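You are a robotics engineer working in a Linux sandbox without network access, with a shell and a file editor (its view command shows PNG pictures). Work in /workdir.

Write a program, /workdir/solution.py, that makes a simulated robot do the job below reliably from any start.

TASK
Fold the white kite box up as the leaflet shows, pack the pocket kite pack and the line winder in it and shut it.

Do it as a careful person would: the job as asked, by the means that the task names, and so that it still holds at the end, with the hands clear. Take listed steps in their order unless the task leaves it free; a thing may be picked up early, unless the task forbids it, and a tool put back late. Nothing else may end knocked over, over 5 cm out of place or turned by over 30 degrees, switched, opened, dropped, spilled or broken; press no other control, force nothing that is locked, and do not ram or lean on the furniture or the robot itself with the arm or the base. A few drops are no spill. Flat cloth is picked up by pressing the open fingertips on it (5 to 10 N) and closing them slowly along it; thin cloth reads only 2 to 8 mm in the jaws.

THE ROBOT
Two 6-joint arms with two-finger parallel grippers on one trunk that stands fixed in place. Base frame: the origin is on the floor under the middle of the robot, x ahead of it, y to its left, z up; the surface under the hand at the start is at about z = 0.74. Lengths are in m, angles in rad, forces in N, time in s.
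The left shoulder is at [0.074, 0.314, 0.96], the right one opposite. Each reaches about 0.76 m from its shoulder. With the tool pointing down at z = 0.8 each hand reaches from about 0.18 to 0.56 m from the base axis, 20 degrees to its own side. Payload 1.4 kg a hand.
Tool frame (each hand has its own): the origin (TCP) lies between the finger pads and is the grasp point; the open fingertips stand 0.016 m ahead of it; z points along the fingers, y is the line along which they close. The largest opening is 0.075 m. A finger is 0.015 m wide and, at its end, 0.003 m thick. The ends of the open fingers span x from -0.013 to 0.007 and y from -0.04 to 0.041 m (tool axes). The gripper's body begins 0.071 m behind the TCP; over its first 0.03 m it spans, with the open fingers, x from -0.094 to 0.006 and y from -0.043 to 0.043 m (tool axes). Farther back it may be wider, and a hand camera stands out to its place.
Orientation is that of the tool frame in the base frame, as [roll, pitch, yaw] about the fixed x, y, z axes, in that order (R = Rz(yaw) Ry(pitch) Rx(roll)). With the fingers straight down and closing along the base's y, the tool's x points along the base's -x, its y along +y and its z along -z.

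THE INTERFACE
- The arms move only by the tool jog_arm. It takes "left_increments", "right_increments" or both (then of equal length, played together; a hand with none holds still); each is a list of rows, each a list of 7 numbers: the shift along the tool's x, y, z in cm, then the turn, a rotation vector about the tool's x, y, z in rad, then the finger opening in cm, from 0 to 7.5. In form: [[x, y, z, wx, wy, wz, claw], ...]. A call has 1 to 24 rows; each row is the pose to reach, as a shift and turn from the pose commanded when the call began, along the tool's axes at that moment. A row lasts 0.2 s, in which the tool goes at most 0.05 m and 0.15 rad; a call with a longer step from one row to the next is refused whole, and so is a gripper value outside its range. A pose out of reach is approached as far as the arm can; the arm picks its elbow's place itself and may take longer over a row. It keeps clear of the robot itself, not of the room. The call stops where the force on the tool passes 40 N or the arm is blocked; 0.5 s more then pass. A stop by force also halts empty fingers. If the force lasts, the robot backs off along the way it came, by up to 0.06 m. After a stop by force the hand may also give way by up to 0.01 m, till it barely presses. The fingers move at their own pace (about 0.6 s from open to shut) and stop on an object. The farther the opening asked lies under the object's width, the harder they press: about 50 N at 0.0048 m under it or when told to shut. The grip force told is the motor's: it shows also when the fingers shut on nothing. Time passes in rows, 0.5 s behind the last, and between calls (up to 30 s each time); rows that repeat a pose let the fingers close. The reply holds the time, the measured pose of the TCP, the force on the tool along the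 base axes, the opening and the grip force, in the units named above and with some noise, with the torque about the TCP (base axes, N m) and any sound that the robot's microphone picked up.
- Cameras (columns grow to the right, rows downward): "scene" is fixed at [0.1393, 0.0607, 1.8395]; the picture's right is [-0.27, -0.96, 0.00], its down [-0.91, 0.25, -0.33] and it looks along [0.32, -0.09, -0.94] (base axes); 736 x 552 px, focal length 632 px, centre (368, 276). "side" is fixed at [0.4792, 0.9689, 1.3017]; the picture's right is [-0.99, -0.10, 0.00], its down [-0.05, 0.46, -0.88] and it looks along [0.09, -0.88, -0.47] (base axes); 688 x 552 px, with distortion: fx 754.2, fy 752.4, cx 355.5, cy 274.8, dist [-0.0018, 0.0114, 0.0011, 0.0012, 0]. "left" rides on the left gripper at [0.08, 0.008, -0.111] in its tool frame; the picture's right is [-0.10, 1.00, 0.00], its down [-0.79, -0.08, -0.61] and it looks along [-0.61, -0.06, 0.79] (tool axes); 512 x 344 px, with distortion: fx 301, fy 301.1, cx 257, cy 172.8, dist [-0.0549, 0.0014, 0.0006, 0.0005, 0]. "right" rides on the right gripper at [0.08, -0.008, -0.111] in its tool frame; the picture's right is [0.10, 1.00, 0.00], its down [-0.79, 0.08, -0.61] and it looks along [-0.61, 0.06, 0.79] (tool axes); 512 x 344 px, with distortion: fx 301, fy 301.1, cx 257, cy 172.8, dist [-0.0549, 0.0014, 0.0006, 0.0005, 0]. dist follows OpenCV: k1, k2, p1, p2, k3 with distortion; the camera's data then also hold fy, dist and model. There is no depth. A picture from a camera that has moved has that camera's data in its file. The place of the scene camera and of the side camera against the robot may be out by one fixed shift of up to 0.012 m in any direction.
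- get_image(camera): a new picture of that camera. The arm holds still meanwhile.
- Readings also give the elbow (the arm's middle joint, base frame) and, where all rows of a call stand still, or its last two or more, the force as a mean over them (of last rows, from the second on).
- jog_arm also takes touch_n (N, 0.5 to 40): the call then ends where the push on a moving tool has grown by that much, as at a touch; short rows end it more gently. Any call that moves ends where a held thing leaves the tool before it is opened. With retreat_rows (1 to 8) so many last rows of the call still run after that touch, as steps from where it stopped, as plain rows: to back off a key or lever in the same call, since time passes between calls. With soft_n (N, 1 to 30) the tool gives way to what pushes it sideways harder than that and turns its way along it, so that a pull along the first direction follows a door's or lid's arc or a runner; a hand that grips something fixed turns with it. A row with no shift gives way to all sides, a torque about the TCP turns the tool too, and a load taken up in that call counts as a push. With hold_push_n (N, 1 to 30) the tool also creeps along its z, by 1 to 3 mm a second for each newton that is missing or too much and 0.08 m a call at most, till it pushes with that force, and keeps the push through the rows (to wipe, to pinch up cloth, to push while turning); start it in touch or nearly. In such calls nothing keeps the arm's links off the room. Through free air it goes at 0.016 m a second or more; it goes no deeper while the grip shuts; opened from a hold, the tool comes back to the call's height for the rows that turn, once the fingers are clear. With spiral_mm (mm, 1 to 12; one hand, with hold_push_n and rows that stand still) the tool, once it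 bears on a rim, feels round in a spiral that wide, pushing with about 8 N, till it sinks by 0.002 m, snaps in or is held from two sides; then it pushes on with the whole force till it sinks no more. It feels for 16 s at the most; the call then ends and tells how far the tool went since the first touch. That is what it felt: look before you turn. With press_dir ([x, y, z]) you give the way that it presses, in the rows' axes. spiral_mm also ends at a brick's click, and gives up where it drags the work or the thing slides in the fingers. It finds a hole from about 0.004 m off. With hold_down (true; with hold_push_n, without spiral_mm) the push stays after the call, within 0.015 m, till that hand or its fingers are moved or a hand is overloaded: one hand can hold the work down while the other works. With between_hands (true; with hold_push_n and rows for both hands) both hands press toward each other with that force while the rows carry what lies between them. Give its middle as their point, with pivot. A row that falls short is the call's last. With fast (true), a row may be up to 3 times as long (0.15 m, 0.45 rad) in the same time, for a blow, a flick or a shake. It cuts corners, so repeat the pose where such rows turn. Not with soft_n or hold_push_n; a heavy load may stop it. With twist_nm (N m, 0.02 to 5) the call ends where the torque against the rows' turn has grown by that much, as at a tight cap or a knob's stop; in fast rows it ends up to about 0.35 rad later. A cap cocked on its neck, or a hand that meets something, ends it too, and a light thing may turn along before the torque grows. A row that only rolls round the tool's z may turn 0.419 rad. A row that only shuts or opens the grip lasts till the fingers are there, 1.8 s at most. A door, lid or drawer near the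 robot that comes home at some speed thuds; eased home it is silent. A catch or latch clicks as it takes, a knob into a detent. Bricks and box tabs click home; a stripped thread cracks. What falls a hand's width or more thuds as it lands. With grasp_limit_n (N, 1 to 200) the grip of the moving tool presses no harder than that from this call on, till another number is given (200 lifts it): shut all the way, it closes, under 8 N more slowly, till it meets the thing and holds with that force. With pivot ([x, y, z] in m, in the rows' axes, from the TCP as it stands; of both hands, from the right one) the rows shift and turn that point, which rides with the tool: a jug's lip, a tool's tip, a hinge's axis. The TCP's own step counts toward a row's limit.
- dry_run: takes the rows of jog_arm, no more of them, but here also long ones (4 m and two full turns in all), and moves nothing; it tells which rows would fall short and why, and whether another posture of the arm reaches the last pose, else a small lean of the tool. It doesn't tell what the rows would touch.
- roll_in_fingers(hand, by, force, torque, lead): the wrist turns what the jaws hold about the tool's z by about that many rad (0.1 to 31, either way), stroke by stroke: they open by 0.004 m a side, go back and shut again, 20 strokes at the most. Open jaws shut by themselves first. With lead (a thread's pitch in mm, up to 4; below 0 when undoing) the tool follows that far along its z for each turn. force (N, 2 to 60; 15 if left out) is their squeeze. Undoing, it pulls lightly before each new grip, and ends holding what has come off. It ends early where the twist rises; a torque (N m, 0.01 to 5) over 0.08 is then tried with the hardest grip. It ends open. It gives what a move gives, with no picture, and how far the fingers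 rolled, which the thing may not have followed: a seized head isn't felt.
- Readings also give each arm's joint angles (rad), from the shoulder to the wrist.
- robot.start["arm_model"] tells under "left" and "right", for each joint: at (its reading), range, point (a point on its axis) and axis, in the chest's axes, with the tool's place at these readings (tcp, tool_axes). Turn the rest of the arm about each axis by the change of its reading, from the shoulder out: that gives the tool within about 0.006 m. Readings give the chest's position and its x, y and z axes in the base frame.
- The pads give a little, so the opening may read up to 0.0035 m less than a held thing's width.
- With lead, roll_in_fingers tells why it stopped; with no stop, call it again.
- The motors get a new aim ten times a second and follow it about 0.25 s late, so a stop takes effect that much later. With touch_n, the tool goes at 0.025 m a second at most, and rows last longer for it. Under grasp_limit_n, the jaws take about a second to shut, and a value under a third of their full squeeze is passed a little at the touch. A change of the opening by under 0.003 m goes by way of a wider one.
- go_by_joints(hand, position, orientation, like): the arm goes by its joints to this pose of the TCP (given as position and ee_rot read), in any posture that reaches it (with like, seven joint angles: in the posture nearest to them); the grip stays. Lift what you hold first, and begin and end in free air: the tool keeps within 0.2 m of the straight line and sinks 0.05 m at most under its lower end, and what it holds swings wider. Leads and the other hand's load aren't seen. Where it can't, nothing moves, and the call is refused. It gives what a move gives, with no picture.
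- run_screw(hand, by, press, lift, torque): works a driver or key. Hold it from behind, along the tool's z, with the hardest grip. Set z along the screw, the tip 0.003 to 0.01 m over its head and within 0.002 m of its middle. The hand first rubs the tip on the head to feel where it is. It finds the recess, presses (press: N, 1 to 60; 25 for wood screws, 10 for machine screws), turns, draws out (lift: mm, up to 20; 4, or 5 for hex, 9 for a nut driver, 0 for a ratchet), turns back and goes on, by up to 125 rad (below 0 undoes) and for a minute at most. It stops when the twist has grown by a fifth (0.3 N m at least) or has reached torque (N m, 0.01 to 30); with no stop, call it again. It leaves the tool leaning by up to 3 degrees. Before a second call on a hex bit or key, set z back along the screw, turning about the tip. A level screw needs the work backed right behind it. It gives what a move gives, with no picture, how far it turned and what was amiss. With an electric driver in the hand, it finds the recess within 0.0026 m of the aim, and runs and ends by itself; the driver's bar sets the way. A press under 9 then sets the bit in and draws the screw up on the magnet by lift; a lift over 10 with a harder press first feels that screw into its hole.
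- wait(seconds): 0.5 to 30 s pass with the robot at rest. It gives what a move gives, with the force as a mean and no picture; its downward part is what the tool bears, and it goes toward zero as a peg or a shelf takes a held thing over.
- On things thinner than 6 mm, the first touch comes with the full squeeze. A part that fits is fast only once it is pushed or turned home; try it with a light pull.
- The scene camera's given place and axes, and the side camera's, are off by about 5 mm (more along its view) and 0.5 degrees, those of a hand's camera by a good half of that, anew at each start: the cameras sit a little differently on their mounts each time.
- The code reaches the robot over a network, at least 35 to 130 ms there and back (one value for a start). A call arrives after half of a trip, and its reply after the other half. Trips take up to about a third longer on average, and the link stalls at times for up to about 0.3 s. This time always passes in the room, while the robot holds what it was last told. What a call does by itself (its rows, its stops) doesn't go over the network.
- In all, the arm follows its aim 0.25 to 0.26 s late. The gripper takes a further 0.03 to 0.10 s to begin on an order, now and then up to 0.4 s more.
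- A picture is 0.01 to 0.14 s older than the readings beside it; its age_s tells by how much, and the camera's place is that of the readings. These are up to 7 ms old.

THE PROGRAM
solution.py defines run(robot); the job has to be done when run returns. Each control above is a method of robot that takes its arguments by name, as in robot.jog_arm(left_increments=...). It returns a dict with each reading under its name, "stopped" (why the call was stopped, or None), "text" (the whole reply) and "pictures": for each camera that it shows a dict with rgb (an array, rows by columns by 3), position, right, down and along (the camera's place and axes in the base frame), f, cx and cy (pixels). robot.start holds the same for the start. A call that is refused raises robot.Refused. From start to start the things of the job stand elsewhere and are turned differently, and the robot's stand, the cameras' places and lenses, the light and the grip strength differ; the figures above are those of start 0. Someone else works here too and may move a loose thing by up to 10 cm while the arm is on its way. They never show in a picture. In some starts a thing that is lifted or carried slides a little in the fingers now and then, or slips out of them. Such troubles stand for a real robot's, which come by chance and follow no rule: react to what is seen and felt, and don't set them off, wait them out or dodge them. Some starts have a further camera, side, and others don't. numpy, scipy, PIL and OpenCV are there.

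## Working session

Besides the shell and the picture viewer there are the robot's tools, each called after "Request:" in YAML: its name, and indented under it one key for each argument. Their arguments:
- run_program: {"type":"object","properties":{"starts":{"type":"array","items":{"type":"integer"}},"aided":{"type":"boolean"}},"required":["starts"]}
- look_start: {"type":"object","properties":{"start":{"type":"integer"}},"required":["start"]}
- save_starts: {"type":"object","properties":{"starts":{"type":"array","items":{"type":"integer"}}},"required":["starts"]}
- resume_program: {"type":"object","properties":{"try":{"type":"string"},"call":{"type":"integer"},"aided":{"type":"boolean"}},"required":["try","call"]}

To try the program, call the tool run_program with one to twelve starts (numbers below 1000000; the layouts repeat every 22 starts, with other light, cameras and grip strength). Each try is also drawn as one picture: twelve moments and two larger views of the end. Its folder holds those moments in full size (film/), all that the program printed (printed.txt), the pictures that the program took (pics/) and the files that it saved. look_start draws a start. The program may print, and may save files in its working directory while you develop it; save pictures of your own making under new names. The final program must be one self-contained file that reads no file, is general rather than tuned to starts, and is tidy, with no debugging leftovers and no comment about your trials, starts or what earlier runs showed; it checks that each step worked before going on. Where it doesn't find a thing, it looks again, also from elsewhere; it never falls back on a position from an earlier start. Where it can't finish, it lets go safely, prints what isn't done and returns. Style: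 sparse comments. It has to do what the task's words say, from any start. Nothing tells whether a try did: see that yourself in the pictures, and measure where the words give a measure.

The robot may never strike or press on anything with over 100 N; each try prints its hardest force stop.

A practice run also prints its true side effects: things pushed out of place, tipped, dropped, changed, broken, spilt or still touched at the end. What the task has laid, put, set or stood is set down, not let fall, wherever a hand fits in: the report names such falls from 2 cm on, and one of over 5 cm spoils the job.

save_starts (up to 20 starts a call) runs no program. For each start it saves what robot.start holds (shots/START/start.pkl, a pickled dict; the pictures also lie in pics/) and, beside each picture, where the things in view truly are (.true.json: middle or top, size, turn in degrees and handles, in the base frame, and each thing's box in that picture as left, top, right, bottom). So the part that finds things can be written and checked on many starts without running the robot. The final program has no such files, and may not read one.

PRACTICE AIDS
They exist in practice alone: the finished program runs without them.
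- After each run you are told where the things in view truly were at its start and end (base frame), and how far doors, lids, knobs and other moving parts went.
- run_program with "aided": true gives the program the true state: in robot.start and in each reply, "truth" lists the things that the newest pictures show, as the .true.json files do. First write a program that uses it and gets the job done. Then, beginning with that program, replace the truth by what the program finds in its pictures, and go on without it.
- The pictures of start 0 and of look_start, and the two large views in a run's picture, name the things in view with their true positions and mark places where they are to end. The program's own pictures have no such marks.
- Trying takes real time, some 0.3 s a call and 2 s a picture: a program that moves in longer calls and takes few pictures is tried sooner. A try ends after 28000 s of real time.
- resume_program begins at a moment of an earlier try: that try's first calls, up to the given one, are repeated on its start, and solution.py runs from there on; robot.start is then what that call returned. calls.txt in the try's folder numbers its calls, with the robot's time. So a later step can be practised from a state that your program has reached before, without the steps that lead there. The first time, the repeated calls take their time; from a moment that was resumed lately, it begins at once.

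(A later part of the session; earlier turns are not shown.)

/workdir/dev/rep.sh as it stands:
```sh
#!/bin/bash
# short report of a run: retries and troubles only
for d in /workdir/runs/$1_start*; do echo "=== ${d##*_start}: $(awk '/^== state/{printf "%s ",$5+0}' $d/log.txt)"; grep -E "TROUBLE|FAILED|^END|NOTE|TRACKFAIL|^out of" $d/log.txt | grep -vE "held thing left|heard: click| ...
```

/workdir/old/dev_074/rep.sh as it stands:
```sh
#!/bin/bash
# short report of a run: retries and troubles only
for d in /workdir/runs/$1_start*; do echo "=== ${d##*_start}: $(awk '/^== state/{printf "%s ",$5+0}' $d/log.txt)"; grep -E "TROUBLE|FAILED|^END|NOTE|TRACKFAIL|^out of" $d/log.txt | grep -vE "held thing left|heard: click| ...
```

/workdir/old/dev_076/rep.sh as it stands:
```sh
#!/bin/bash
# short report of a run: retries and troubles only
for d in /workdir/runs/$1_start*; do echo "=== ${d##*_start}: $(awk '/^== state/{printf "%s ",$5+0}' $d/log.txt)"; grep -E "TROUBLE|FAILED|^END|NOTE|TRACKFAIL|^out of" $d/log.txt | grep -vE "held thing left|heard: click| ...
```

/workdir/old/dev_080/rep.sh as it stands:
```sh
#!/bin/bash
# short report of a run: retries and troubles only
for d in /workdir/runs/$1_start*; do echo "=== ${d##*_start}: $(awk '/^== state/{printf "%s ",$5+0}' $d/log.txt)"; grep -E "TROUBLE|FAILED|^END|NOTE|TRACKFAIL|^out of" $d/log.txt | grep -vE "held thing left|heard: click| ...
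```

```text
truly, at the start (base frame, m): white kite box middle [0.491, 0.003, 0.741], turned 115.0 degrees; pocket kite pack middle [0.455, 0.335, 0.749], turned 33.0 degrees; white kite box inside top [0.487, 0.001, 0.743], turned 115.0 degrees; line winder middle [0.341, -0.37, 0.748], turned -158.0 degrees; white kite box right back ear middle [0.366, 0.072, 0.741], turned to 0.0 degrees (shut 90.0, open 0.0); white kite box right lid wing middle [0.292, 0.026, 0.741], turned to 0.0 degrees (shut 90.0, open 0.0); white kite box right inner wall middle [0.412, 0.174, 0.741], turned to 0.0 degrees (shut 90.0, open 0.0); white kite box right wall top middle [0.426, 0.145, 0.741], turned to 0.0 degrees (shut 90.0, open 0.0); white kite box right outer wall middle [0.44, 0.115, 0.741], turned to -0.0 degrees (shut 90.0, open 0.0); white kite box tuck flap middle [0.262, -0.101, 0.741], turned to -0.0 degrees (shut 90.0, open 0.0); white kite box back wall middle [0.412, -0.033, 0.741], turned to -0.0 degrees (shut 90.0, open 0.0); white kite box left lid wing middle [0.378, -0.162, 0.741], turned to 0.0 degrees (shut 90.0, open 0.0); white kite box lid middle [0.336, -0.068, 0.741], turned to -0.0 degrees (shut 90.0, open 0.0); white kite box right front ear middle [0.52, 0.143, 0.741], turned to -0.0 degrees (shut 90.0, open 0.0); white kite box left back ear middle [0.462, -0.137, 0.741], turned to 0.0 degrees (shut 90.0, open 0.0); white kite box front wall middle [0.569, 0.039, 0.741], turned to 0.0 degrees (shut 90.0, open 0.0)
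truly, at the end (base frame, m): white kite box middle [0.414, 0.022, 0.742], turned 161.0 degrees; pocket kite pack middle [0.455, 0.335, 0.749], turned 33.0 degrees; white kite box inside top [0.412, 0.019, 0.743], turned 161.0 degrees; line winder middle [0.341, -0.37, 0.748], turned -158.0 degrees; white kite box tuck flap middle [0.334, -0.216, 0.741], turned to 0.0 degrees (shut 90.0, open 0.0); white kite box right front ear middle [0.33, 0.135, 0.757], turned to 0.2 degrees (shut 90.0, open 0.0); white kite box left lid wing middle [0.457, -0.173, 0.742], turned to 0.1 degrees (shut 90.0, open 0.0); white kite box lid middle [0.359, -0.139, 0.742], turned to 0.0 degrees (shut 90.0, open 0.0); white kite box front wall middle [0.44, 0.099, 0.757], turned to 32.7 degrees (shut 90.0, open 0.0); white kite box back wall middle [0.386, -0.059, 0.742], turned to -0.1 degrees (shut 90.0, open 0.0); white kite box right lid wing middle [0.261, -0.107, 0.742], turned to 0.4 degrees (shut 90.0, open 0.0); white kite box left back ear middle [0.496, -0.094, 0.742], turned to 0.2 degrees (shut 90.0, open 0.0); white kite box right outer wall middle [0.297, 0.062, 0.742], turned to 0.2 degrees (shut 90.0, open 0.0); white kite box right wall top middle [0.266, 0.072, 0.742], turned to -0.0 degrees (shut 90.0, open 0.0); white kite box right inner wall middle [0.235, 0.082, 0.742], turned to -0.0 degrees (shut 90.0, open 0.0); white kite box left front ear middle [0.548, 0.062, 0.757], turned to 0.1 degrees (shut 90.0, open 0.0)
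truly, parts that move: white kite box right back ear turns from 90 (shut) to 0 (open) degrees: 0 at the start, 0 to 0.3 on the way, 0.3 at the end; white kite box right lid wing turns from 90 (shut) to 0 (open) degrees: 0 at the start, 0 to 0.4 on the way, 0.4 at the end; white kite box right inner wall turns from 90 (shut) to 0 (open) degrees: 0 at the start, 0 to 0 on the way, -0 at the end; white kite box right wall top turns from 90 (shut) to 0 (open) degrees: 0 at the start, 0 to 0 on the way, -0 at the end; white kite box right outer wall turns from 90 (shut) to 0 (open) degrees: -0 at the start, -0 to 0.4 on the way, 0.2 at the end; white kite box tuck flap turns from 90 (shut) to 0 (open) degrees: -0 at the start, -0 to 0.2 on the way, 0 at the end; white kite box back wall turns from 90 (shut) to 0 (open) degrees: -0 at the start, -0.2 to -0 on the way, -0.1 at the end; white kite box left lid wing turns from 90 (shut) to 0 (open) degrees: 0 at the start, 0 to 0.1 on the way, 0.1 at the end
```

```bash
cd /workdir; for s in 100 111; do echo "== $s"; awk '/state1/{p=1} p' runs/081_start$s/log.txt | cut -c1-190 | head -16; done; echo "== 101"; awk '/state9/{p=1} p' runs/081_start101/log.txt | cut -c1-190 | head -24; grep find runs/081_start101/log.txt | head -5
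```

```text
== 100
== state1 at call 111: find and place the blank (cpu 15)
  NOTE 120 scoop:1129 stopped in row 9 (left hand): the force on the tool passed its limit at 40 N (the readings are from after the 
130 raise_front [434, 83] 162 e[-7, 10]+0 front=17 F17 B0 q0.91
  NOTE 134 pinch_fold:1150 stopped in row 17 (left hand): the held thing left the tool; the commanded pose is now the measured one
146 raise_front [421, 35] 162 e[-7, 11]+0 front=21 fe+=0(-3) F22 B0 q0.92
TROUBLE 146 Trouble('a stroke is out of reach') ['raise_front:1710', 'pinch_fold:1145', 'best_flip:1105', 'pick:1101']
155 carry_out [421, 35] 162 e[-7, 11]+0  F21 B0 q0.92
TROUBLE 155 Trouble('a stroke is out of reach') ['raise_front:1710', 'pinch_fold:1145', 'best_flip:1105', 'pick:1101']
FAILED 159 Trouble('a stroke is out of reach') ['carry_out:1880', 'raise_front:1710', 'pinch_fold:1145', 'best_flip:1105', 'pick:1101']
    [421, 35] 162 
== 111
== state1 at call 104: find and place the blank (cpu 15)
  NOTE 113 scoop:1129 stopped in row 8 (left hand): the force on the tool passed its limit at 40 N (the readings are from after the 
123 raise_front [435, 82] 158 e[1, 1]-0 front=15 F15 B0 q0.91
133 raise_front [424, 52] 159 e[0, 1]+0 fe+=0(-3) F14 B0 q0.90
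143 raise_front [413, 21] 162 e[0, 1]-0 fe+=0(-3) F13 B0 q0.88
TROUBLE 143 Trouble('a stroke is out of reach') ['raise_front:1710', 'pinch_fold:1145', 'best_flip:1105', 'pick:1101']
152 carry_out [413, 21] 162 e[0, 1]-0 fe+=0(-3) F13 B0 q0.88
out of reach left -0.02
out of reach left -0.01
169 raise_front [414, 22] 161 e[0, 2]+1 front=33 fe+=0(-3) F32 B0 q0.89
TROUBLE 169 Trouble('a stroke is out of reach') ['raise_front:1710', 'pinch_fold:1145', 'best_flip:1105', 'pick:1101']
FAILED 173 Trouble('a stroke is out of reach') ['carry_out:1880', 'raise_front:1710', 'pinch_fold:1145', 'best_flip:1105', 'pick:1101']
    [414, 22] 161 
== 101
== state9 at call 453: pack the kite pack (cpu 31)
    slid in box nder 0.24 [-45.  20.  20.] -173
457 find nder [486, -360] 63 ([493, -363, 748], 64.0, 0)
459 take False 73.8 ([493, -363, 748], 64.0, 0)
464 pack [402, 2] -91 e[-1, -3]+0  F86 B86 q0.68
    slid in box nder 0.23 [-42.  17.  20.] 13
468 find nder [486, -360] 63 ([493, -363, 748], 64.0, 0)
470 take False 74.2 ([493, -363, 748], 64.0, 0)
    472 miss 5.2 0.006 right park
475 pack [402, 2] -91 e[-1, -2]+0  F86 B86 q0.67
    slid in box nder 0.24 [-45.  20.  20.] 7
479 find nder [486, -360] 63 ([493, -363, 748], 64.0, 0)
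481 take False 74.2 ([493, -363, 748], 64.0, 0)
486 pack [402, 2] -91 e[-1, -2]+0  F86 B86 q0.67
    slid in box nder 0.24 [-42.  17.  20.] -167
490 find nder [486, -360] -117 ([493, -363, 748], 64.0, 0)
492 take False 73.8 ([493, -363, 748], 64.0, 0)
497 pack [402, 2] -91 e[-1, -3]+0  F86 B86 q0.68
    slid in box nder 0.23 [-42.  17.  20.] -167
TROUBLE 497 Trouble('the line winder is not in the box') ['<lambda>:1898', 'new:1987', 'pack:1817', 'attempts:1682']
506 carry_out [402, 2] -91 e[-1, -3]+0  F86 B85 q0.68
    slid in box nder 0.24 [-42.  17.  20.] -167
510 find nder [486, -360] 63 ([493, -363, 748], 64.0, 0)
512 take False 73.8 ([493, -363, 748], 64.0, 0)
35 find pack [426, 360] 32 ([427, 367, 749], -148.0, 0)
36 find nder [552, -254] 64 ([558, -254, 748], 64.0, 0)
46 find nder [486, -362] 63 ([493, -363, 748], 64.0, 0)
== state1 at call 112: find and place the blank (cpu 16)
434 find pack [426, 361] 32 ([427, 367, 749], -148.0, 0)
```

```bash
cd /workdir && awk '/state5/{p=1} p' runs/081_start108/log.txt | grep -v "held thing" | cut -c1-190 | head -24; grep " cal " runs/081_start108/log.txt; echo; for d in runs/081_*; do echo -n "${d##*start}: "; grep -h "rolled\|gap w" $d/log.txt | sed -E 's/.* (t[+-]=[0-9]+ i[+-]=[0-9]+).*/\1/; s/ +[0-9]+ gap w/w/' | cut -c1-28 | head -4| tr '\n' '|'; echo; done; dev/rep.sh 081 260 4 | grep -v "^END" | grep -B1 "out of reach" | head -12
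```

```text
== state5 at call 231: fold the ears in (cpu 22)
252 stand_walls [403, 3] -90 e[-4, -2]-0 fe-=86(+3) be-=87(+3) F87 B81 q0.76
== state6 at call 252: stand the long walls up (cpu 23)
269 fold_side [402, -2] -90 e[-4, -2]+0 i+=14(+4) F87 B79 q0.75
293   rolled [403, -1] -90 back=85 fe+=90 be+=90 o+=90 t+=9 i+=140 be-=90
      l tip [-90.2  26.7  33.7] aim [-90.   25.9  33.9] F [-0.6 -1.1  1. ] w 2.3
      r tip [78.4 -4.  29.1] aim [81.5 -6.  23.6] F [-1.3  2.1 -3.7] w 28.1
    368 gap w 9.0 clicks 0 z 20
379 fold_side [399, -4] -92 e[-5, -2]-0 fe+=86 be+=85 o+=52 t+=34(+14) i+=77(-14) be-=88(+2) F87 B80 q0.72
  TRACKFAIL i+ t+
394   rolled [400, -3] -92 back=88 fe+=89 be+=89 o+=88 t+=44 i+=111 be-=90
      l tip [-91.   25.2  33.8] aim [-90.   25.9  33.9] F [ 0.  0. -0.] w 2.3
      r tip [78.8 -4.3 25.6] aim [81.5 -6.  23.6] F [-0.   0.1 -0.2] w 28.1
    464 gap w 8.6 clicks 0 z 21
475 fold_side [397, -9] -93 e[-4, -3]-0 fe+=86 be+=85 o+=52 t+=34(+13) i+=77(-12) be-=88(+2) w-=-2 F87 B80 q0.72
  TRACKFAIL i+ t+
490   rolled [398, -8] -93 fe+=89 be+=89 o+=88 t+=44 i+=110 be-=90
      l tip [-90.9  24.9  33.6] aim [-90.   25.9  33.9] F [ 0.1 -0.  -0. ] w 2.3
      r tip [79.  -4.4 26.1] aim [81.5 -6.  23.6] F [-0.2  0.4 -1. ] w 27.7
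    557 gap w 9.0 clicks 0 z 19
568 fold_side [396, -13] -94 e[-4, -2]-1 lid=1 fe+=86(+2) be+=85 o+=52 t+=34(+13) i+=77(-11) F87 B80 q0.71
  TRACKFAIL i+ t+
580 bring_to [403, -3] -91 e[-4, -2]-0 o+=52(-4) t+=34(+13) i+=77(-10) be-=87(+2) F88 B77 q0.69
  TRACKFAIL i+ t+
34 cal 11 31 [532, 29] 152 e[-5, -1]+0  [-0.   0.1 -1.8 -2.1 -1.1 -0.9]
96 cal 30 120 [432, 85] 159 e[-3, -2]+0  [-0.   0.1 -2.  -1.6 -0.5 -2.9]

100: 
101: t+=98 i+=53|w 9.5 clicks 2 z 20|395   rolled [400, 1] -91 fe|w 9.5 clicks 2 z 22|
102: t+=98 i+=63|w 9.4 clicks 2 z 22|t-=98 i-=52|w 9.6 clicks 2 z 17|
103: t+=99 i+=54|w 9.5 clicks 2 z 12|t-=99 i-=50|w 8.8 clicks 2 z 12|
104: t+=98 i+=53|w 10.3 clicks 2 z 13|t-=98 i-=49|w 9.5 clicks 2 z 19|
105: t+=98 i+=55|w 8.8 clicks 2 z 23|t-=98 i-=50|w 9.5 clicks 2 z 21|
106: t+=98 i+=56|w 10.1 clicks 2 z 15|t-=99 i-=51|w 10.1 clicks 2 z 30|
107: t+=98 i+=55|w 9.4 clicks 2 z 19|388   rolled [407, -1] -90 f|w 9.6 clicks 2 z 16|
108: t+=9 i+=140|w 9.0 clicks 0 z 20|t+=44 i+=111|w 8.6 clicks 0 z 21|
109: t+=98 i+=56|w 9.5 clicks 2 z 21|t-=99 i-=54|w 9.5 clicks 2 z 22|
110: t+=98 i+=55|w 10.1 clicks 2 z 27|t-=98 i-=54|w 9.4 clicks 2 z 21|
111: 
  NOTE 120 scoop:1129 stopped in row 9 (left hand): the force on the tool passed its limit at 40 N (the readings are from after the 
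TROUBLE 146 Trouble('a stroke is out of reach') ['raise_front:1710', 'pinch_fold:1145', 'best_flip:1105', 'pick:1101']
TROUBLE 155 Trouble('a stroke is out of reach') ['raise_front:1710', 'pinch_fold:1145', 'best_flip:1105', 'pick:1101']
FAILED 159 Trouble('a stroke is out of reach') ['carry_out:1880', 'raise_front:1710', 'pinch_fold:1145', 'best_flip:1105', 'pick:1101']
--
=== 103: 111 141 185 210 246 268 335 405 424 446 513 559 
  NOTE 262 unhold:1171 right hand out of reach, approached as far as the arm can: row 5 (row 5: the arm would meet the other arm; short by 0.015 m and 0.0 rad)
  NOTE 312 latch:1365 right hand out of reach, approached as far as the arm can: row 1 (row 1: the arm can't take that pose from this posture; short by 0.0 m and 0.07 rad)
--
  TRACKFAIL be+
  NOTE 275 unhold:1171 right hand out of reach, approached as far as the arm can: row 5 (row 5: the arm would meet the other arm; short by 0.019 m and 0.0 rad)
--
```

```bash
cd /workdir && wc -l dev/*.py && cat dev/h_fold.py
```

```text
   137 dev/a_geo.py
   154 dev/b_model.py
   287 dev/c_fit.py
   193 dev/d_robot.py
    26 dev/dry.py
     3 dev/e1.py
    15 dev/e2.py
   123 dev/e_room.py
    11 dev/ed.py
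   173 dev/f_sight.py
    10 dev/final.py
   353 dev/h_fold.py
   240 dev/i_pack.py
   240 dev/j_job.py
    61 dev/lib0.py
    40 dev/mosaic.py
    22 dev/sheet.py
    48 dev/t_cal.py
    41 dev/t_cal2.py
    18 dev/t_cal3.py
    18 dev/t_cal4.py
    37 dev/t_cal5.py
    47 dev/t_cal6.py
    38 dev/t_cal7.py
    25 dev/t_cal8.py
    13 dev/t_find.py
    31 dev/t_geo.py
    25 dev/t_lib.py
    28 dev/t_look.py
    49 dev/t_reach.py
    27 dev/t_scan.py
    28 dev/t_stiff.py
    16 dev/t_table.py
     8 dev/t_walls.py
   140 dev/x_dev.py
    11 dev/z_run.py
  2736 total


def ray(angle):
    return vec(0, cosd(angle), sind(angle))


def placed(C, point, R, opening=None, force=(0, 0, 0), finger=0.0):
    """Step in frame C that puts a fingertip, `finger` along the tool's y, on the point."""
    lever = R @ vec(0, finger, 0)
    force = C[:3, :3] @ vec(*force)
    return Step(C @ pose(R, vec(*point) - lever), opening, force, np.cross(C[:3, :3] @ lever / 1000, force))


def tilted(elevation, flip, lean=0.0):
    """Hand that points at a crease from this elevation, its jaws across the crease; lean is toward +x."""
    return frame(-(ray(elevation) * cosd(lean) + EX * sind(lean)), flip * EX)


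class Folder(Watcher):
    """The strokes that raise and fold panels."""

    def ease(self, arm, steps):
        """Least distance of a stroke from the joints' limits and from the robot's own body."""
        margin = min(arm.margin(step.T) for step in steps)
        if margin < 0:
            return margin
        balls = np.vstack([arm_balls(arm, step.T, 0)[12:] for step in steps])
        return min(margin, (room_clearance(balls) + 3) / 60)

    def pick(self, make, *choices, enough=0.3):
        """The first choice that is easy to reach, else the easiest; make gives its arm and steps."""
        ease, _, choice = max((min(self.ease(*make(*c)), enough), -i, c) for i, c in enumerate(product(*choices)))
        if ease < 0:
            raise Trouble("a stroke is out of reach")
        return choice

    def best_flip(self, arm, make):
        return self.pick(lambda flip: (arm, make(flip)), (1, -1))[0]

    def scoop(self, arm, C, length, top=48.0, flips=(1, -1), lean=0.0, inset=9.0, press=16.0):
        """Raises a flat panel: one fingertip presses behind the crease while the other takes the panel's edge,
        rocks it up a little and comes back for a deeper hold."""
        wide = min(75.0, length + inset + 7)

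        def step(flip, angle, span, opening, back, height=0.0, inner=press, outer=0.0):
            R = tilted(90 + angle, flip, lean)
            made = placed(C, (0, -back, HALF + height + 7.5 * abs(R[2, 0])), R, opening, (0, 0, -inner), flip * span / 2)
            made.wrench += placed(C, (0, 0, 0), R, 0, (0, 0, -outer), -flip * span / 2).wrench
            return made

        flip, = self.pick(lambda flip: (arm, [step(flip, a, 60, 0, inset) for a in (0, top)]), flips)
        self.travel(arm, step(flip, -2.5, wide, wide, inset, 40).T, wide)
        self.move({arm: [step(flip, -2.5, wide, wide, inset, 9, 0)]})
        self.move({arm: [step(flip, -3, wide, wide, inset, 0, 0), step(flip, -3, wide, wide, inset, outer=3)]}, 28)
        for angle, back in ((22, inset), (top, 6), (top, 5)):
            if back < inset:
                self.move({arm: [step(flip, -3, wide, wide, back, outer=2)]})
            self.move({arm: [step(flip, -3, length + back - 1, 0, back, outer=2)]}, 25, rest=5, grasp_limit_n=14)
            span = arm.width
            held = span > length - 14
            if held:
                self.move({arm: [step(flip, a, span - a / 12, 0, back - a / 16) for a in np.linspace(0, angle, 4)[1:]]})
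                held = arm.width > min(span, length) - 10
            if held and angle == top:
                self.note(self.robot.wait(seconds=3))
            self.move({arm: [step(flip, angle, wide, wide, 5, inner=0.6 * press)]}, 60)
            if held and angle == top:
                break
        self.move({arm: [step(flip, top, wide, wide, 5, 15, 0), step(flip, top, wide, wide, 0, 65, 0)]})
        return held

    def pinch_fold(self, arm, C, start, end, lean=0.0, radius=34.0):
        """Pinches a raised panel and turns it about its crease."""
        def step(flip, angle, opening, radius=radius, push=0.0):
            return placed(C, radius * ray(angle), tilted(angle, flip, lean), opening, -push * ray(angle))

        first, free = max(start, 42), 0.68 * (end - 17)
        flip = self.best_flip(arm, lambda flip: [step(flip, a, 0) for a in np.linspace(first, end, 5)])
        self.travel(arm, step(flip, first, 55, radius + 50).T, 55)
        self.move({arm: [step(flip, first, 55)]}, 70)
        self.move({arm: [step(flip, first, 0)]}, rest=5, grasp_limit_n=35)
        if arm.width > 0.5:
            self.move({arm: [step(flip, a, 0, push=2) for a in np.linspace(first, end, 12)]}, 80)
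            self.note(self.robot.wait(seconds=5))
            self.move({arm: [step(flip, a, 0) for a in np.linspace(end, free, 6)]}, 80)
        else:
            free = first
        self.move({arm: [step(flip, free, 40)]}, rest=2)
        self.move({arm: [step(flip, free, 40, radius + 55)]})

    def grip(self, arm, T, opening, distance, force):
        self.travel(arm, backed(T, distance), opening)
        self.move({arm: [Step(T, opening)]}, 70)
        self.move({arm: [Step(T, 0)]}, rest=5, grasp_limit_n=force)

    def hold(self, arm, T, press=14.0):
        self.travel(arm, raised(T, 45), 0)
        self.move({arm: [Step(raised(T, 9))]}, 70)
        if not self.move({arm: [Step(T), Step(T, 0, -press * EZ)]}, 26):
            self.move({arm: [Step(arm.aim.T, 0, -0.8 * press * EZ)]}, 26)

    def unhold(self, arm, height=70.0):
        T = arm.aim.T
        self.move({arm: [Step(T), Step(raised(T, height))]})

    def rocked(self, tip):
        """The box with its base tipped up about the back crease."""
        hinge = self.box.crease("back")
        return Box(about(hinge[:3, 3], hinge[:3, 0], -tip) @ self.box.T, {**self.box.angles, "back": tip})

    def tip_up(self, arm, end=54.0, free=22.0):
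        """Breaks the back wall's crease: one hand keeps that wall flat while the other tips the base up by the front wall."""
        mate, wall = self.other(arm), self.box.angle("front")

        def step(tip, opening=0, radius=34.0):
            angle = wall - max(tip - free, 0) / 6
            return placed(self.rocked(tip).crease("front", 45), radius * ray(angle), tilted(angle, -1, -30), opening)

        self.hold(mate, placed(self.box.crease("back", -30), (0, 13, HALF + 2), tilted(43, 1)).T, 15)
        self.travel(arm, step(0, radius=88).T, 45)
        self.move({arm: [step(0, 45)]}, 70)
        self.move({arm: [step(0)]}, rest=5, grasp_limit_n=35)
        self.move({arm: [step(tip) for tip in np.linspace(0, end, 7)[1:]]}, 60)
        self.note(self.robot.wait(seconds=3))
        self.move({arm: [step(tip) for tip in np.linspace(end, free, 4)[1:]]}, 60)
        self.let_go(arm, 45, 70)
        T = mate.aim.T
        self.move({mate: [Step(T), Step(backed(raised(T, 25), 50))]})

    def level_base(self, arm):
        """Presses the base onto the table; it rocks up while the lid lies low."""
        def hand(tip, lean, rise=0.0):
            point = apply(self.rocked(tip).T, (30, -10, 3 + rise))
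            return pose(self.box.T[:3, :3] @ frame((0, sind(lean), -cosd(lean)), EX), point)

        flat, low = self.box, self.box.angle("back") < 38
        lean, tip = (-16, 24) if low else (10, 0)
        way = [hand(tip, lean, 62), hand(tip, lean, 8), hand(tip / 2, lean / 2, 7), hand(0, 4, 7), hand(0, 4), hand(0, 22)]
        self.box = self.rocked(tip) if low else flat
        self.travel(arm, way[0], 0)
        self.box = flat
        self.move({arm: [Step(T) for T in way[1:4]]}, 80)
        self.move({arm: [Step(way[4]), Step(way[4], 0, -8 * EZ), Step(way[5], 0, -14 * EZ)]}, 28)

    def push_back_wall(self, arm, along=35.0):
        """Gets under the lid and pushes the back wall up, while the other hand holds the base down."""
        C = self.box.crease("back")

        def step(flip, radius, angle, push=0.0):
            point = radius * ray(angle) + 4 * ray(angle - 90) + along * np.interp(radius, (60, 190), (1, -0.3)) * EX
            R = tilted(np.interp(angle, (25, 80, 120), (40, 38, 72)), flip)
            return placed(C, point, R, 0, push * (ray(angle + 90) - 0.2 * ray(angle)))

        way = [(225, 8), (190, 7), (190, 25, 0.5), (175, 45, 1), (150, 62, 1), (130, 72, 1.2), (90, 76, 1.5)]
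        way += [(52, angle, 3.3) for angle in (78, 92, 105, 121)]
        flip = self.best_flip(arm, lambda flip: [step(flip, *row) for row in way])
        self.travel(arm, step(flip, *way[0]).T, 0)
        self.move({arm: [step(flip, *row) for row in way]}, 70)
        self.note(self.robot.wait(seconds=4))
        self.move({arm: [step(flip, *row) for row in ((52, 100, 2), (52, 80, 1), (52, 56), (130, 45))]}, 70)

    def swing_back_wall(self, arm, end):
        """Pinches the tuck flap and swings lid and back wall far over, with the base pressed to the table."""
        first, fold, free = self.box.angle("back"), self.box.angle("tuck"), 0.68 * (end - 17)

        def step(lean, angle, press=0.0):
            C = self.box.bent({"back": angle}).crease("tuck")
            return Step(placed(C, 24 * ray(fold), tilted(fold, 1, lean)).T, 0, -press * EZ)

        lean, = self.pick(lambda lean: (arm, [step(lean, a) for a in np.linspace(first, end, 5)]), (40, 50, 32))
        self.clear_view(self.other(arm))
        self.grip(arm, step(lean, first).T, 55, 55, 45)
        self.move({arm: [step(lean, a, 3.5) for a in np.linspace(first + 2, end, 16)]}, 90)
        self.probe("pushed")
        self.note(self.robot.wait(seconds=5))
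        self.move({arm: [step(lean, a, 1) for a in np.linspace(end, free, 10)]}, 110)
        self.let_go(arm, 55, 60)

    def slide(self, goal):
        """Takes the box by its raised front wall and slides it."""
        start, angle = self.box.T, self.box.angle("front")
        grip = inverse(start) @ self.box.crease("front")

        def step(T, along, flip, lean, opening=0, radius=33.0):
            return placed(T @ grip, along * EX + radius * ray(angle), tilted(angle, flip, lean), opening)

        def way(share, arm, *hold):
            stages = [blend(start, goal, s) for s in np.linspace(0, share, 7)]
            return arm, [step(start, *hold, 45, 80)] + [step(T, *hold) for T in stages] + [step(stages[-1], *hold, 30, 80)]

        share, arm, *hold = self.pick(way, (1, 0.7, 0.45), self.arms.values(), (35, -35), (1, -1), (0, 20, -20), enough=0.15)
        above, *steps, away = way(share, arm, *hold)[1]
        self.park(self.other(arm))
        self.travel(arm, above.T, 45)
        self.move({arm: [Step(steps[0].T, 45)]}, 70)
        self.move({arm: steps[:1]}, rest=5, grasp_limit_n=35)
        self.move({arm: steps}, 70, rest=2)
        self.box = Box(blend(start, goal, share), self.box.angles)
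        self.move({arm: [Step(steps[-1].T, 30)]}, rest=3)
        self.move({arm: [away]})

    def fold_ear(self, arm, wall, side, end=152.0):
        """Pushes an ear round with the shut fingers, low down, so that the wall stays as it is."""
        toward, roll, swing = (1, (-18, -12, 2), (-6, 2, 18)) if wall == "front" else (-1, (-60, -60, -60), (3, -8, -38))
        hinge = vec(90 * side, -(56.5 + 15 * cosd(self.box.angle(wall))) * toward, 16)

        def step(angle, radius=36.0, gap=0.0, push=0.0):
            along, ahead = (vec(side * cosd(a), toward * sind(a), 0) for a in (angle, angle + 90))
            R = leaning(90 - side * (90 - np.interp(angle, (0, 60, 150), swing)), 50) @ turn(EZ, np.interp(angle, (0, 60, 150), roll) * side)
            gap += HALF + np.abs(ahead @ R) @ vec(7.5, 3, 0)
            return placed(self.box.T, hinge + radius * along - gap * ahead, R, 0, push * ahead)

        first = self.box.angle((wall + " ear", side))
        self.travel(arm, raised(backed(step(first, 42, 17).T, 35), 15), 0)
        self.move({arm: [step(first, 42, 15)] + [step(a, push=1) for a in np.linspace(first + 10, end, 10)]}, 60)
        self.probe("ear")
        self.note(self.robot.wait(seconds=4))
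        self.move({arm: [step(a) for a in np.linspace(end, 75, 6)] + [Step(backed(step(70).T, 60))]}, 80)

    def hold_base(self, arm, side):
        """Presses the base down near the side wall on this side."""
        self.hold(arm, placed(self.box.crease(("outer", side), -8), (0, -56, HALF + 3), tilted(74, side, 24 * side)).T)

    def stand_wall(self, arm, wall, side, end=92.0):
        """Pinches an ear that is folded in and draws its wall upright by it."""
        C, first = self.box.crease(wall), self.box.angle(wall)
        along, lean, up, inward = (90 * side, 38, 31, 32) if wall == "back" else (-90 * side, -24, 18, 40)

        def step(angle, opening=0):
            point = along * EX + up * ray(angle) + inward * ray(angle + 90)
            out = ray(angle + lean)
            return placed(C, point, frame(-out, ray(angle + lean + (90 if wall == "back" else -90))), opening)

        self.travel(arm, backed(step(first).T, 65), 28)
        self.move({arm: [step(first, 28)]}, 70)
        self.move({arm: [step(first)]}, rest=5, grasp_limit_n=35)
        self.move({arm: [step(a) for a in np.linspace(first, end, 4)[1:]]}, 30, rest=2)

    def let_go(self, arm, opening=28, distance=70):
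        T = arm.aim.T
        self.move({arm: [Step(T, opening)]}, rest=3)
        self.move({arm: [Step(backed(T, distance))]})

    def crease_top(self, arm, side):
        """Pinches the inner wall together with the narrow top strip and breaks the two creases below them; under a mere
        push the inner wall's own crease would give way first. Tells whether the card was in the jaws."""
        C = self.box.crease(("outer", side), -12)

        def under(y, z, elevation=40, lean=0):
            return placed(C, (0, y, z), tilted(elevation, side, lean * side), 34, finger=-side * 17)

        def step(outer, elevation, opening=0):
            return placed(C, 59 * ray(outer) + 2 * ray(elevation), tilted(elevation, side, 22 * side), opening)

        self.travel(arm, under(150, 22).T, 34)
        self.move({arm: [under(y, z) for y, z in ((138, 9), (132, 4.5), (126, 2.6), (111, 2.6))]}, 32)
        self.move({arm: [under(95, 7, 41, 6), under(80, 13, 44, 16), step(30, 48, 34)]}, 50)
        self.move({arm: [step(30, 48)]}, rest=5, grasp_limit_n=50)
        held = arm.width > 1
        if held:
            for a, b, pause in (((30, 48), (78, 94), 8), ((78, 94), (22, 116), 12), ((22, 116), (36, 90), 0)):
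                self.move({arm: [step(*row) for row in np.linspace(a, b, 6)[1:]]}, 60, rest=pause)
        self.let_go(arm, 30, 80)
        return held

    def roll_side(self, arm, side, prop):
        """The lower finger pushes a side wall upright and backs it while the upper one rolls the inner wall over the ears."""
        C = self.box.crease(("outer", side), -6)

        def step(height, elevation, press=0.0, push=0.0, gap=0.0, opening=34.0):
            point = vec(0, HALF + gap, height) + 3.6 * ray(elevation) + opening * ray(elevation + 90)
            force = press * ray(elevation + 250) - push * EY
            return placed(C, point, tilted(elevation, side, 29 * side), opening, force, side * opening / 2)

        self.travel(arm, step(40, 25, gap=98).T, 34)
        self.move({arm: [step(z, 25, 0, push, gap) for z, push, gap in ((33, 0, 66), (36, 1, 35), (44, 2, 12), (46, 2.5, 0))]}, 50)
        self.move({arm: [step(38, 27, 2, 2), step(32, 30, 4, 1)]}, 25)
        if prop:
            self.unhold(self.other(arm))
            self.stand_wall(self.other(arm), "back", -side, 87.5)
        self.move({arm: [step(27, 34, 4.5, 1), step(23, 39, 4.5, 1)]}, 20, rest=3)
        self.move({arm: [step(23, 49, 3.5, 1), step(23, 59, 2.5, 1), step(19, 73, gap=1.5), step(16.5, 81.5, opening=28)]}, 30)
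        self.probe("rolled")
        return self.latch(arm, *(placed(C, (0, -3.4, z), tilted(90, side, 29 * side)).T for z in (22, 11)))

    def latch(self, arm, high, low):
        """Squeezes the rolled wall a little further each time till its tabs click into their slots."""
        goal = self.clicks + 2

        def squeeze(gap):
            if self.clicks < goal:
                self.move({arm: [Step(high, arm.width + 3.2)]}, 40)
                self.move({arm: [Step(high, gap)]}, rest=4, grasp_limit_n=45)

        for first, enough in ((11.5, 14.5), (0, 10), (0, 9)):
            for _ in range(4):
                if arm.width > enough:
                    squeeze(first)
            for gap in (11, 10.3, 9.7, 9.1, 8.5, 7.8):
                squeeze(gap)
                if self.clicks < goal:
                    self.move({arm: [Step(high, None, -4 * EZ), Step(low)]}, 25, rest=2)
        self.probe(f"gap w {arm.width:.1f} clicks {self.clicks - goal + 2}")
        self.move({arm: [Step(arm.aim.T, 30)]}, rest=3)
        self.move({arm: [Step(raised(arm.aim.T, 80))]})
        return self.clicks >= goal - 1

    def drag_plan(self, goal):
        """Two points of the blank on which the hands can slide it as far toward the goal as possible."""
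        spots = [(u, v) for u in (-190, -125, 125, 190) for v in (-30, 30)]
        spots += [(u, v) for u in (-60, 60) for v in (-88, 0, 88, 145, 200)] + [(0, 250)]
        now = self.box.T
        whole = abs(wrap(heading(goal[:3, 0]) - heading(now[:3, 0])))
        for share in min(1, 48 / max(whole, 1)) * vec(1, 0.7, 0.45, 0.25):
            stages = [blend(now, goal, s) for s in np.linspace(0, share, 5)]
            for T in stages[1:]:
                T[0, 3] -= max(0, Box(T).corners()[:, 0].max() - BACK_OF_ROOM + 12)
            choices = {}
            for arm in self.arms.values():
                choices[arm] = []
                for spot in spots:
                    track = [self.pointing(arm, apply(T, (*spot, 3))) for T in stages]
                    if min(T[0, 3] for T in track) > 325 and min(arm.margin(T) for T in track[::2]) > 0.2:
                        choices[arm].append((track, spot))
            best = None
            for a, p in choices[self.arms["left"]]:
                for b, q in choices[self.arms["right"]]:
                    apart = min(A[1, 3] - B[1, 3] for A, B in zip(a, b))
                    score = min(np.hypot(p[0] - q[0], p[1] - q[1]), 300) + 0.3 * apart
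                    if apart > 140 and (best is None or score > best[0]):
                        best = (score, dict(zip(self.arms.values(), (a, b))))
            if best:
                return best[1]
        raise Trouble("the hands find no hold to slide the blank")

    def pointing(self, arm, point):
        """Hand over a point of the table, leaning back toward its shoulder where the point is far."""
        out = vec(point[0] - arm.kin.points[0][0], point[1] - arm.kin.points[0][1], 0)
        lean = np.interp(np.linalg.norm(out), (420, 640), (0, 40))
        return pose(frame(unit(out) * sind(lean) - EZ * cosd(lean), -EX), point)

    def drag(self, tracks, press=7.0):
        """Slides what lies under the fingertips along their tracks."""
        if any(ball_gap(arm_balls(arm, raised(track[0], 40), 0), arm_balls(self.other(arm), self.other(arm).aim.T, 0)) < 60
               for arm, track in tracks.items()):
            self.park()
        for arm, track in tracks.items():
            self.travel(arm, raised(track[0], 40), 0)
        self.move({arm: [Step(raised(track[0], 8))] for arm, track in tracks.items()})
        self.move({arm: [Step(track[0]), Step(track[0], 0, -press * EZ)] for arm, track in tracks.items()}, 28)
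        self.move({arm: [Step(B, 0, press * (0.5 * unit(B[:3, 3] - A[:3, 3] + 0.01 * EX) - EZ)) for A, B in zip(track, track[1:])]
                   for arm, track in tracks.items()}, 55)
        self.move({arm: [Step(track[-1], 0, -0.5 * press * EZ), Step(raised(track[-1], 50))] for arm, track in tracks.items()})
```

```bash
cd /workdir && cat dev/j_job.py dev/z_run.py
```

```text
ACROSS = pose(turn(EZ, 160), (425, 85, TABLE))
SQUARE = pose(turn(EZ, -90), (400, 0, TABLE))
CLOSER = pose(turn(EZ, -92), (398, 0, TABLE))


class Job(Packer):
    """The leaflet's steps, each repeated till a look shows it done."""

    def __init__(self, robot):
        super().__init__(robot)
        self.left, self.right = self.arms.values()
        self.broken = False

    def attempts(self, done, what, count=4):
        for attempt in range(count):
            if done():
                return
            yield attempt
        if not done():
            raise Trouble(what)

    def expect(self, name, angle, low, high, busy=()):
        self.box = self.box.bent({name: angle})
        self.look({name: (low, high)}, busy)

    def near(self, goal, distance, angle):
        off = inverse(goal) @ self.box.T
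        return np.linalg.norm(off[:2, 3]) < distance and abs(heading(off[:3, 0])) < angle

    def get_ready(self):
        self.clear_view()
        self.find_box()
        if not self.sightings:
            self.calibrate(5)
        for name in SIZES:
            self.set_aside(name, 325)
        for _ in self.attempts(lambda: self.near(ACROSS, 14, 5), "the blank does not slide into place", 12):
            self.drag(self.drag_plan(ACROSS))
            self.find_box()
        self.clear_view()
        self.calibrate(9)

    def raise_front(self):
        for _ in self.attempts(lambda: self.box.angle("front") > 14, "the front wall does not rise"):
            self.scoop(self.left, self.box.crease("front", 45), 58.8)
            self.expect("front", 22, 0, 60)
        for attempt in self.attempts(lambda: self.box.angle("front") > 84, "the front wall does not stand", 3):
            self.pinch_fold(self.left, self.box.crease("front", 30), self.box.angle("front"), 159 + 3 * attempt, -20)
            self.box = self.box.bent({"front": 89, ("front ear", 1): -14, ("front ear", -1): -14})
            self.look({"front": (10, 110)})

    def raise_back(self):
        for _ in self.attempts(lambda: self.box.angle("back") > 53, "the back wall does not rise", 5):
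            if not self.broken:
                self.tip_up(self.left)
                self.box = self.box.bent({"back": 22})
            self.level_base(self.left)
            self.look({"back": (0, 85)}, [self.left])
            self.broken = self.box.angle("back") > 13
            if self.broken:
                self.push_back_wall(self.right)
                self.box = self.box.bent({"back": 59})
            self.unhold(self.left)
            if self.broken:
                self.look({"back": (10, 85)})
        for attempt in self.attempts(lambda: self.box.angle("back") > 76, "the back wall does not stand"):
            self.bring_to(ACROSS, 40, 12)
            self.swing_back_wall(self.left, 149 + attempt)
            self.box = self.box.bent({"back": 80, "lid": 5})
            self.look({"back": (40, 100), "lid": (-10, 25), "tuck": (-10, 50)})

    def bring_to(self, goal, distance=10, angle=4):
        for _ in self.attempts(lambda: self.near(goal, distance, angle), "the box does not slide into place", 6):
            self.slide(goal)
            self.look()

    def hand_at(self, side):
        return self.right if side > 0 else self.left

    def hold_floor(self, arm):
        self.hold(arm, self.box.T @ pose(turn(EX, 10) @ leaning(90 + arm.side * 90, 70, -1), (-arm.side * 42, -8, 3)))

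    def open_sides(self):
        return [side for side in (1, -1) if side not in self.latched]

    def fold_ears(self, least=79):
        for side in self.open_sides():
            arm, walls = self.hand_at(side), ("front", "back")

            def out():
                return [wall for wall in walls if self.box.angle((wall + " ear", side)) < least]

            for attempt in self.attempts(lambda: not out(), "an ear does not stay in"):
                self.bring_to(SQUARE, 16, 6)
                self.hold_floor(self.other(arm))
                for wall in out():
                    self.fold_ear(arm, wall, side, 152 + 4 * attempt)
                    self.box = self.box.bent({(wall + " ear", side): 88})
                self.unhold(self.other(arm))
                self.look({**{wall: (60, 95) for wall in walls}, **{(wall + " ear", side): (-20, 108) for wall in walls}})

    def stand_walls(self):
        def low():
            return [wall for wall, least in (("back", 77), ("front", 84.5)) if self.box.angle(wall) < least]

        for attempt in self.attempts(lambda: not low(), "the long walls do not stand upright"):
            side = (-1, 1)[attempt % 2]
            arm = self.hand_at(side)
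            self.bring_to(SQUARE, 16, 6)
            self.hold_floor(self.other(arm))
            for wall in low():
                self.stand_wall(arm, wall, side, 93)
                self.let_go(arm)
                self.box = self.box.bent({wall: 88 if wall == "front" else 81})
            self.unhold(self.other(arm))
            self.look({"front": (62, 96), "back": (62, 96), ("front ear", side): (50, 100), ("back ear", side): (50, 100)})
            self.fold_ears(70)

    def fold_side(self, side):
        arm, mate = self.hand_at(side), self.hand_at(-side)
        parts = outer, top, inner = [(part, side) for part in ("outer", "top", "inner")]

        def slope():
            return sum(map(self.box.angle, parts))

        for _ in self.attempts(lambda: side in self.latched, "a side wall does not click home"):
            self.bring_to(SQUARE, 16, 6)
            flat = slope() < 60
            if flat:
                self.fold_ears(70)
                if not self.latched:
                    self.stand_walls()
                for _ in self.attempts(lambda: slope() > 8, "an inner wall does not rise"):
                    self.scoop(arm, self.box.crease(inner, -15), 56.4, 33, (side,), 22 * side, press=14.5)
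                    self.expect(inner, 15, 0, 45)
            self.hold_base(mate, -side)
            if flat:
                if not self.crease_top(arm, side):
                    self.unhold(mate)
                    self.look({outer: (0, 50), inner: (0, 60)})
                    continue
                self.box = self.box.bent({outer: 32, top: 45, inner: 14})
            prop = self.box.angle("back") < 85.5 and not self.latched
            clicked = self.roll_side(arm, side, prop)
            self.let_go(mate) if prop else self.unhold(mate)
            if clicked:
                self.latched.add(side)
                self.box = self.box.bent({outer: 89.5, top: 82, inner: 97.5, "back": 87, ("front ear", side): 90, ("back ear", side): 90})
                self.look()
            else:
                self.box = self.box.bent({outer: 52, top: 50, inner: 62})
                self.look({outer: (0, 96), top: (0, 100), inner: (0, 115), "front": (62, 96), "back": (62, 96)})

    def pack(self, name, v, lean):
        for _ in self.attempts(lambda: self.in_box(name) is not None, f"the {name} is not in the box"):
            self.bring_to(SQUARE, 16, 6)
            self.set_aside(name, 0)
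            arm = self.nearer(self.things[name])
            if self.take(arm, name):
                self.put(arm, name, v, lean)
            self.look()

    def fold_flaps(self):
        for arm in (self.right, self.left):
            name = ("wing", -arm.side)
            for attempt in self.attempts(lambda: self.pushed.get(name, 0) > 149 and self.box.angle(name) > 68,
                                         "a wing of the lid does not stay folded", 3):
                self.bring_to(SQUARE, 12, 4)
                self.hold_tuck(self.other(arm))
                self.fold_wing(arm, 156 + 4 * attempt)
                self.let_go(self.other(arm), 34, 45)
                self.expect(name, 91, 0, 115)
        for _ in self.attempts(lambda: self.box.angle("tuck") > 52, "the tuck flap does not stay folded", 3):
            self.bring_to(CLOSER, 13, 4.5)
            self.fold_tuck(self.right)
            self.box = self.box.bent({"tuck": 65, "lid": 2})
            self.look({"lid": (-25, 20), "tuck": (0, 100)})

    def is_shut(self):
        return self.box.angle("lid") > 78 and max(lid_gap(view, self.box) for view in self.views[1:]) < 4

    def close(self):
        for _ in self.attempts(lambda: self.box.angle("lid") > 26, "the lid does not come down", 3):
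            self.bring_to(CLOSER, 14, 5)
            self.hold_rim(self.left)
            self.lower_lid(self.right)
            self.unhold(self.left)
            self.expect("lid", 36, -10, 60)
        for attempt in self.attempts(self.is_shut, "the lid does not stay shut", 5):
            self.hold_rim(self.left)
            if self.box.angle("lid") <= 68:
                self.tuck_in(self.right)
            self.press_lid(self.right, 8 + 10 * min(attempt, 2))
            self.box = self.box.bent({"tuck": 88, "lid": 91})
            self.unhold(self.left)
            self.note(self.robot.wait(seconds=10))
            self.look({"lid": (20, 96)})
            if self.box.angle("lid") <= 68:
                self.expect("tuck", 60, 20, 100)

    def let_all_go(self):
        for arm in self.arms.values():
            if arm in self.held:
                self.travel(arm, raised(self.held[arm], 60), speed=120)
                self.move({arm: [Step(self.held.pop(arm))]}, 28)
                self.let_go(arm, 74)
            elif self.clearance(arm, [arm.aim.T], arm.width) < 12:
                self.let_go(arm, min(arm.width + 14, 75), 60)
        self.park()

    def carry_out(self, step, tries=3):
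        """Does a step; after trouble it frees the hands, looks and begins the step anew. Returns what went wrong."""
        trouble = None
        for _ in range(tries):
            try:
                if trouble and self.views:
                    self.look()
                return step()
            except (Trouble, ValueError, self.robot.Refused) as error:
                trouble = error
                self.probe(error)
            with suppress(Trouble, ValueError, self.robot.Refused):
                self.let_all_go()
        return trouble

    def steps(self):
        return [("find and place the blank", self.get_ready),
                ("raise the front wall", self.raise_front),
                ("raise the back wall", self.raise_back),
                ("turn the box", lambda: self.bring_to(SQUARE)),
                ("fold the ears in", self.fold_ears),
                ("stand the long walls up", self.stand_walls),
                ("fold the right side wall", lambda: self.fold_side(1)),
                ("fold the left side wall", lambda: self.fold_side(-1)),
                ("pack the kite pack", lambda: self.pack(PACK, 28, 16)),
                ("pack the line winder", lambda: self.pack(WINDER, -24, -6)),
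                ("fold the lid's flaps", self.fold_flaps),
                ("shut the lid", self.close)]


def run(robot):
    job = Job(robot)
    steps = job.steps()
    for index, (_, step) in enumerate(steps):
        trouble = job.carry_out(step)
        if trouble:
            print(f"Stopped: {trouble}. Not done: {'; '.join(what for what, _ in steps[index:])}.")
            return
    print("The box is folded, packed and shut.")
```

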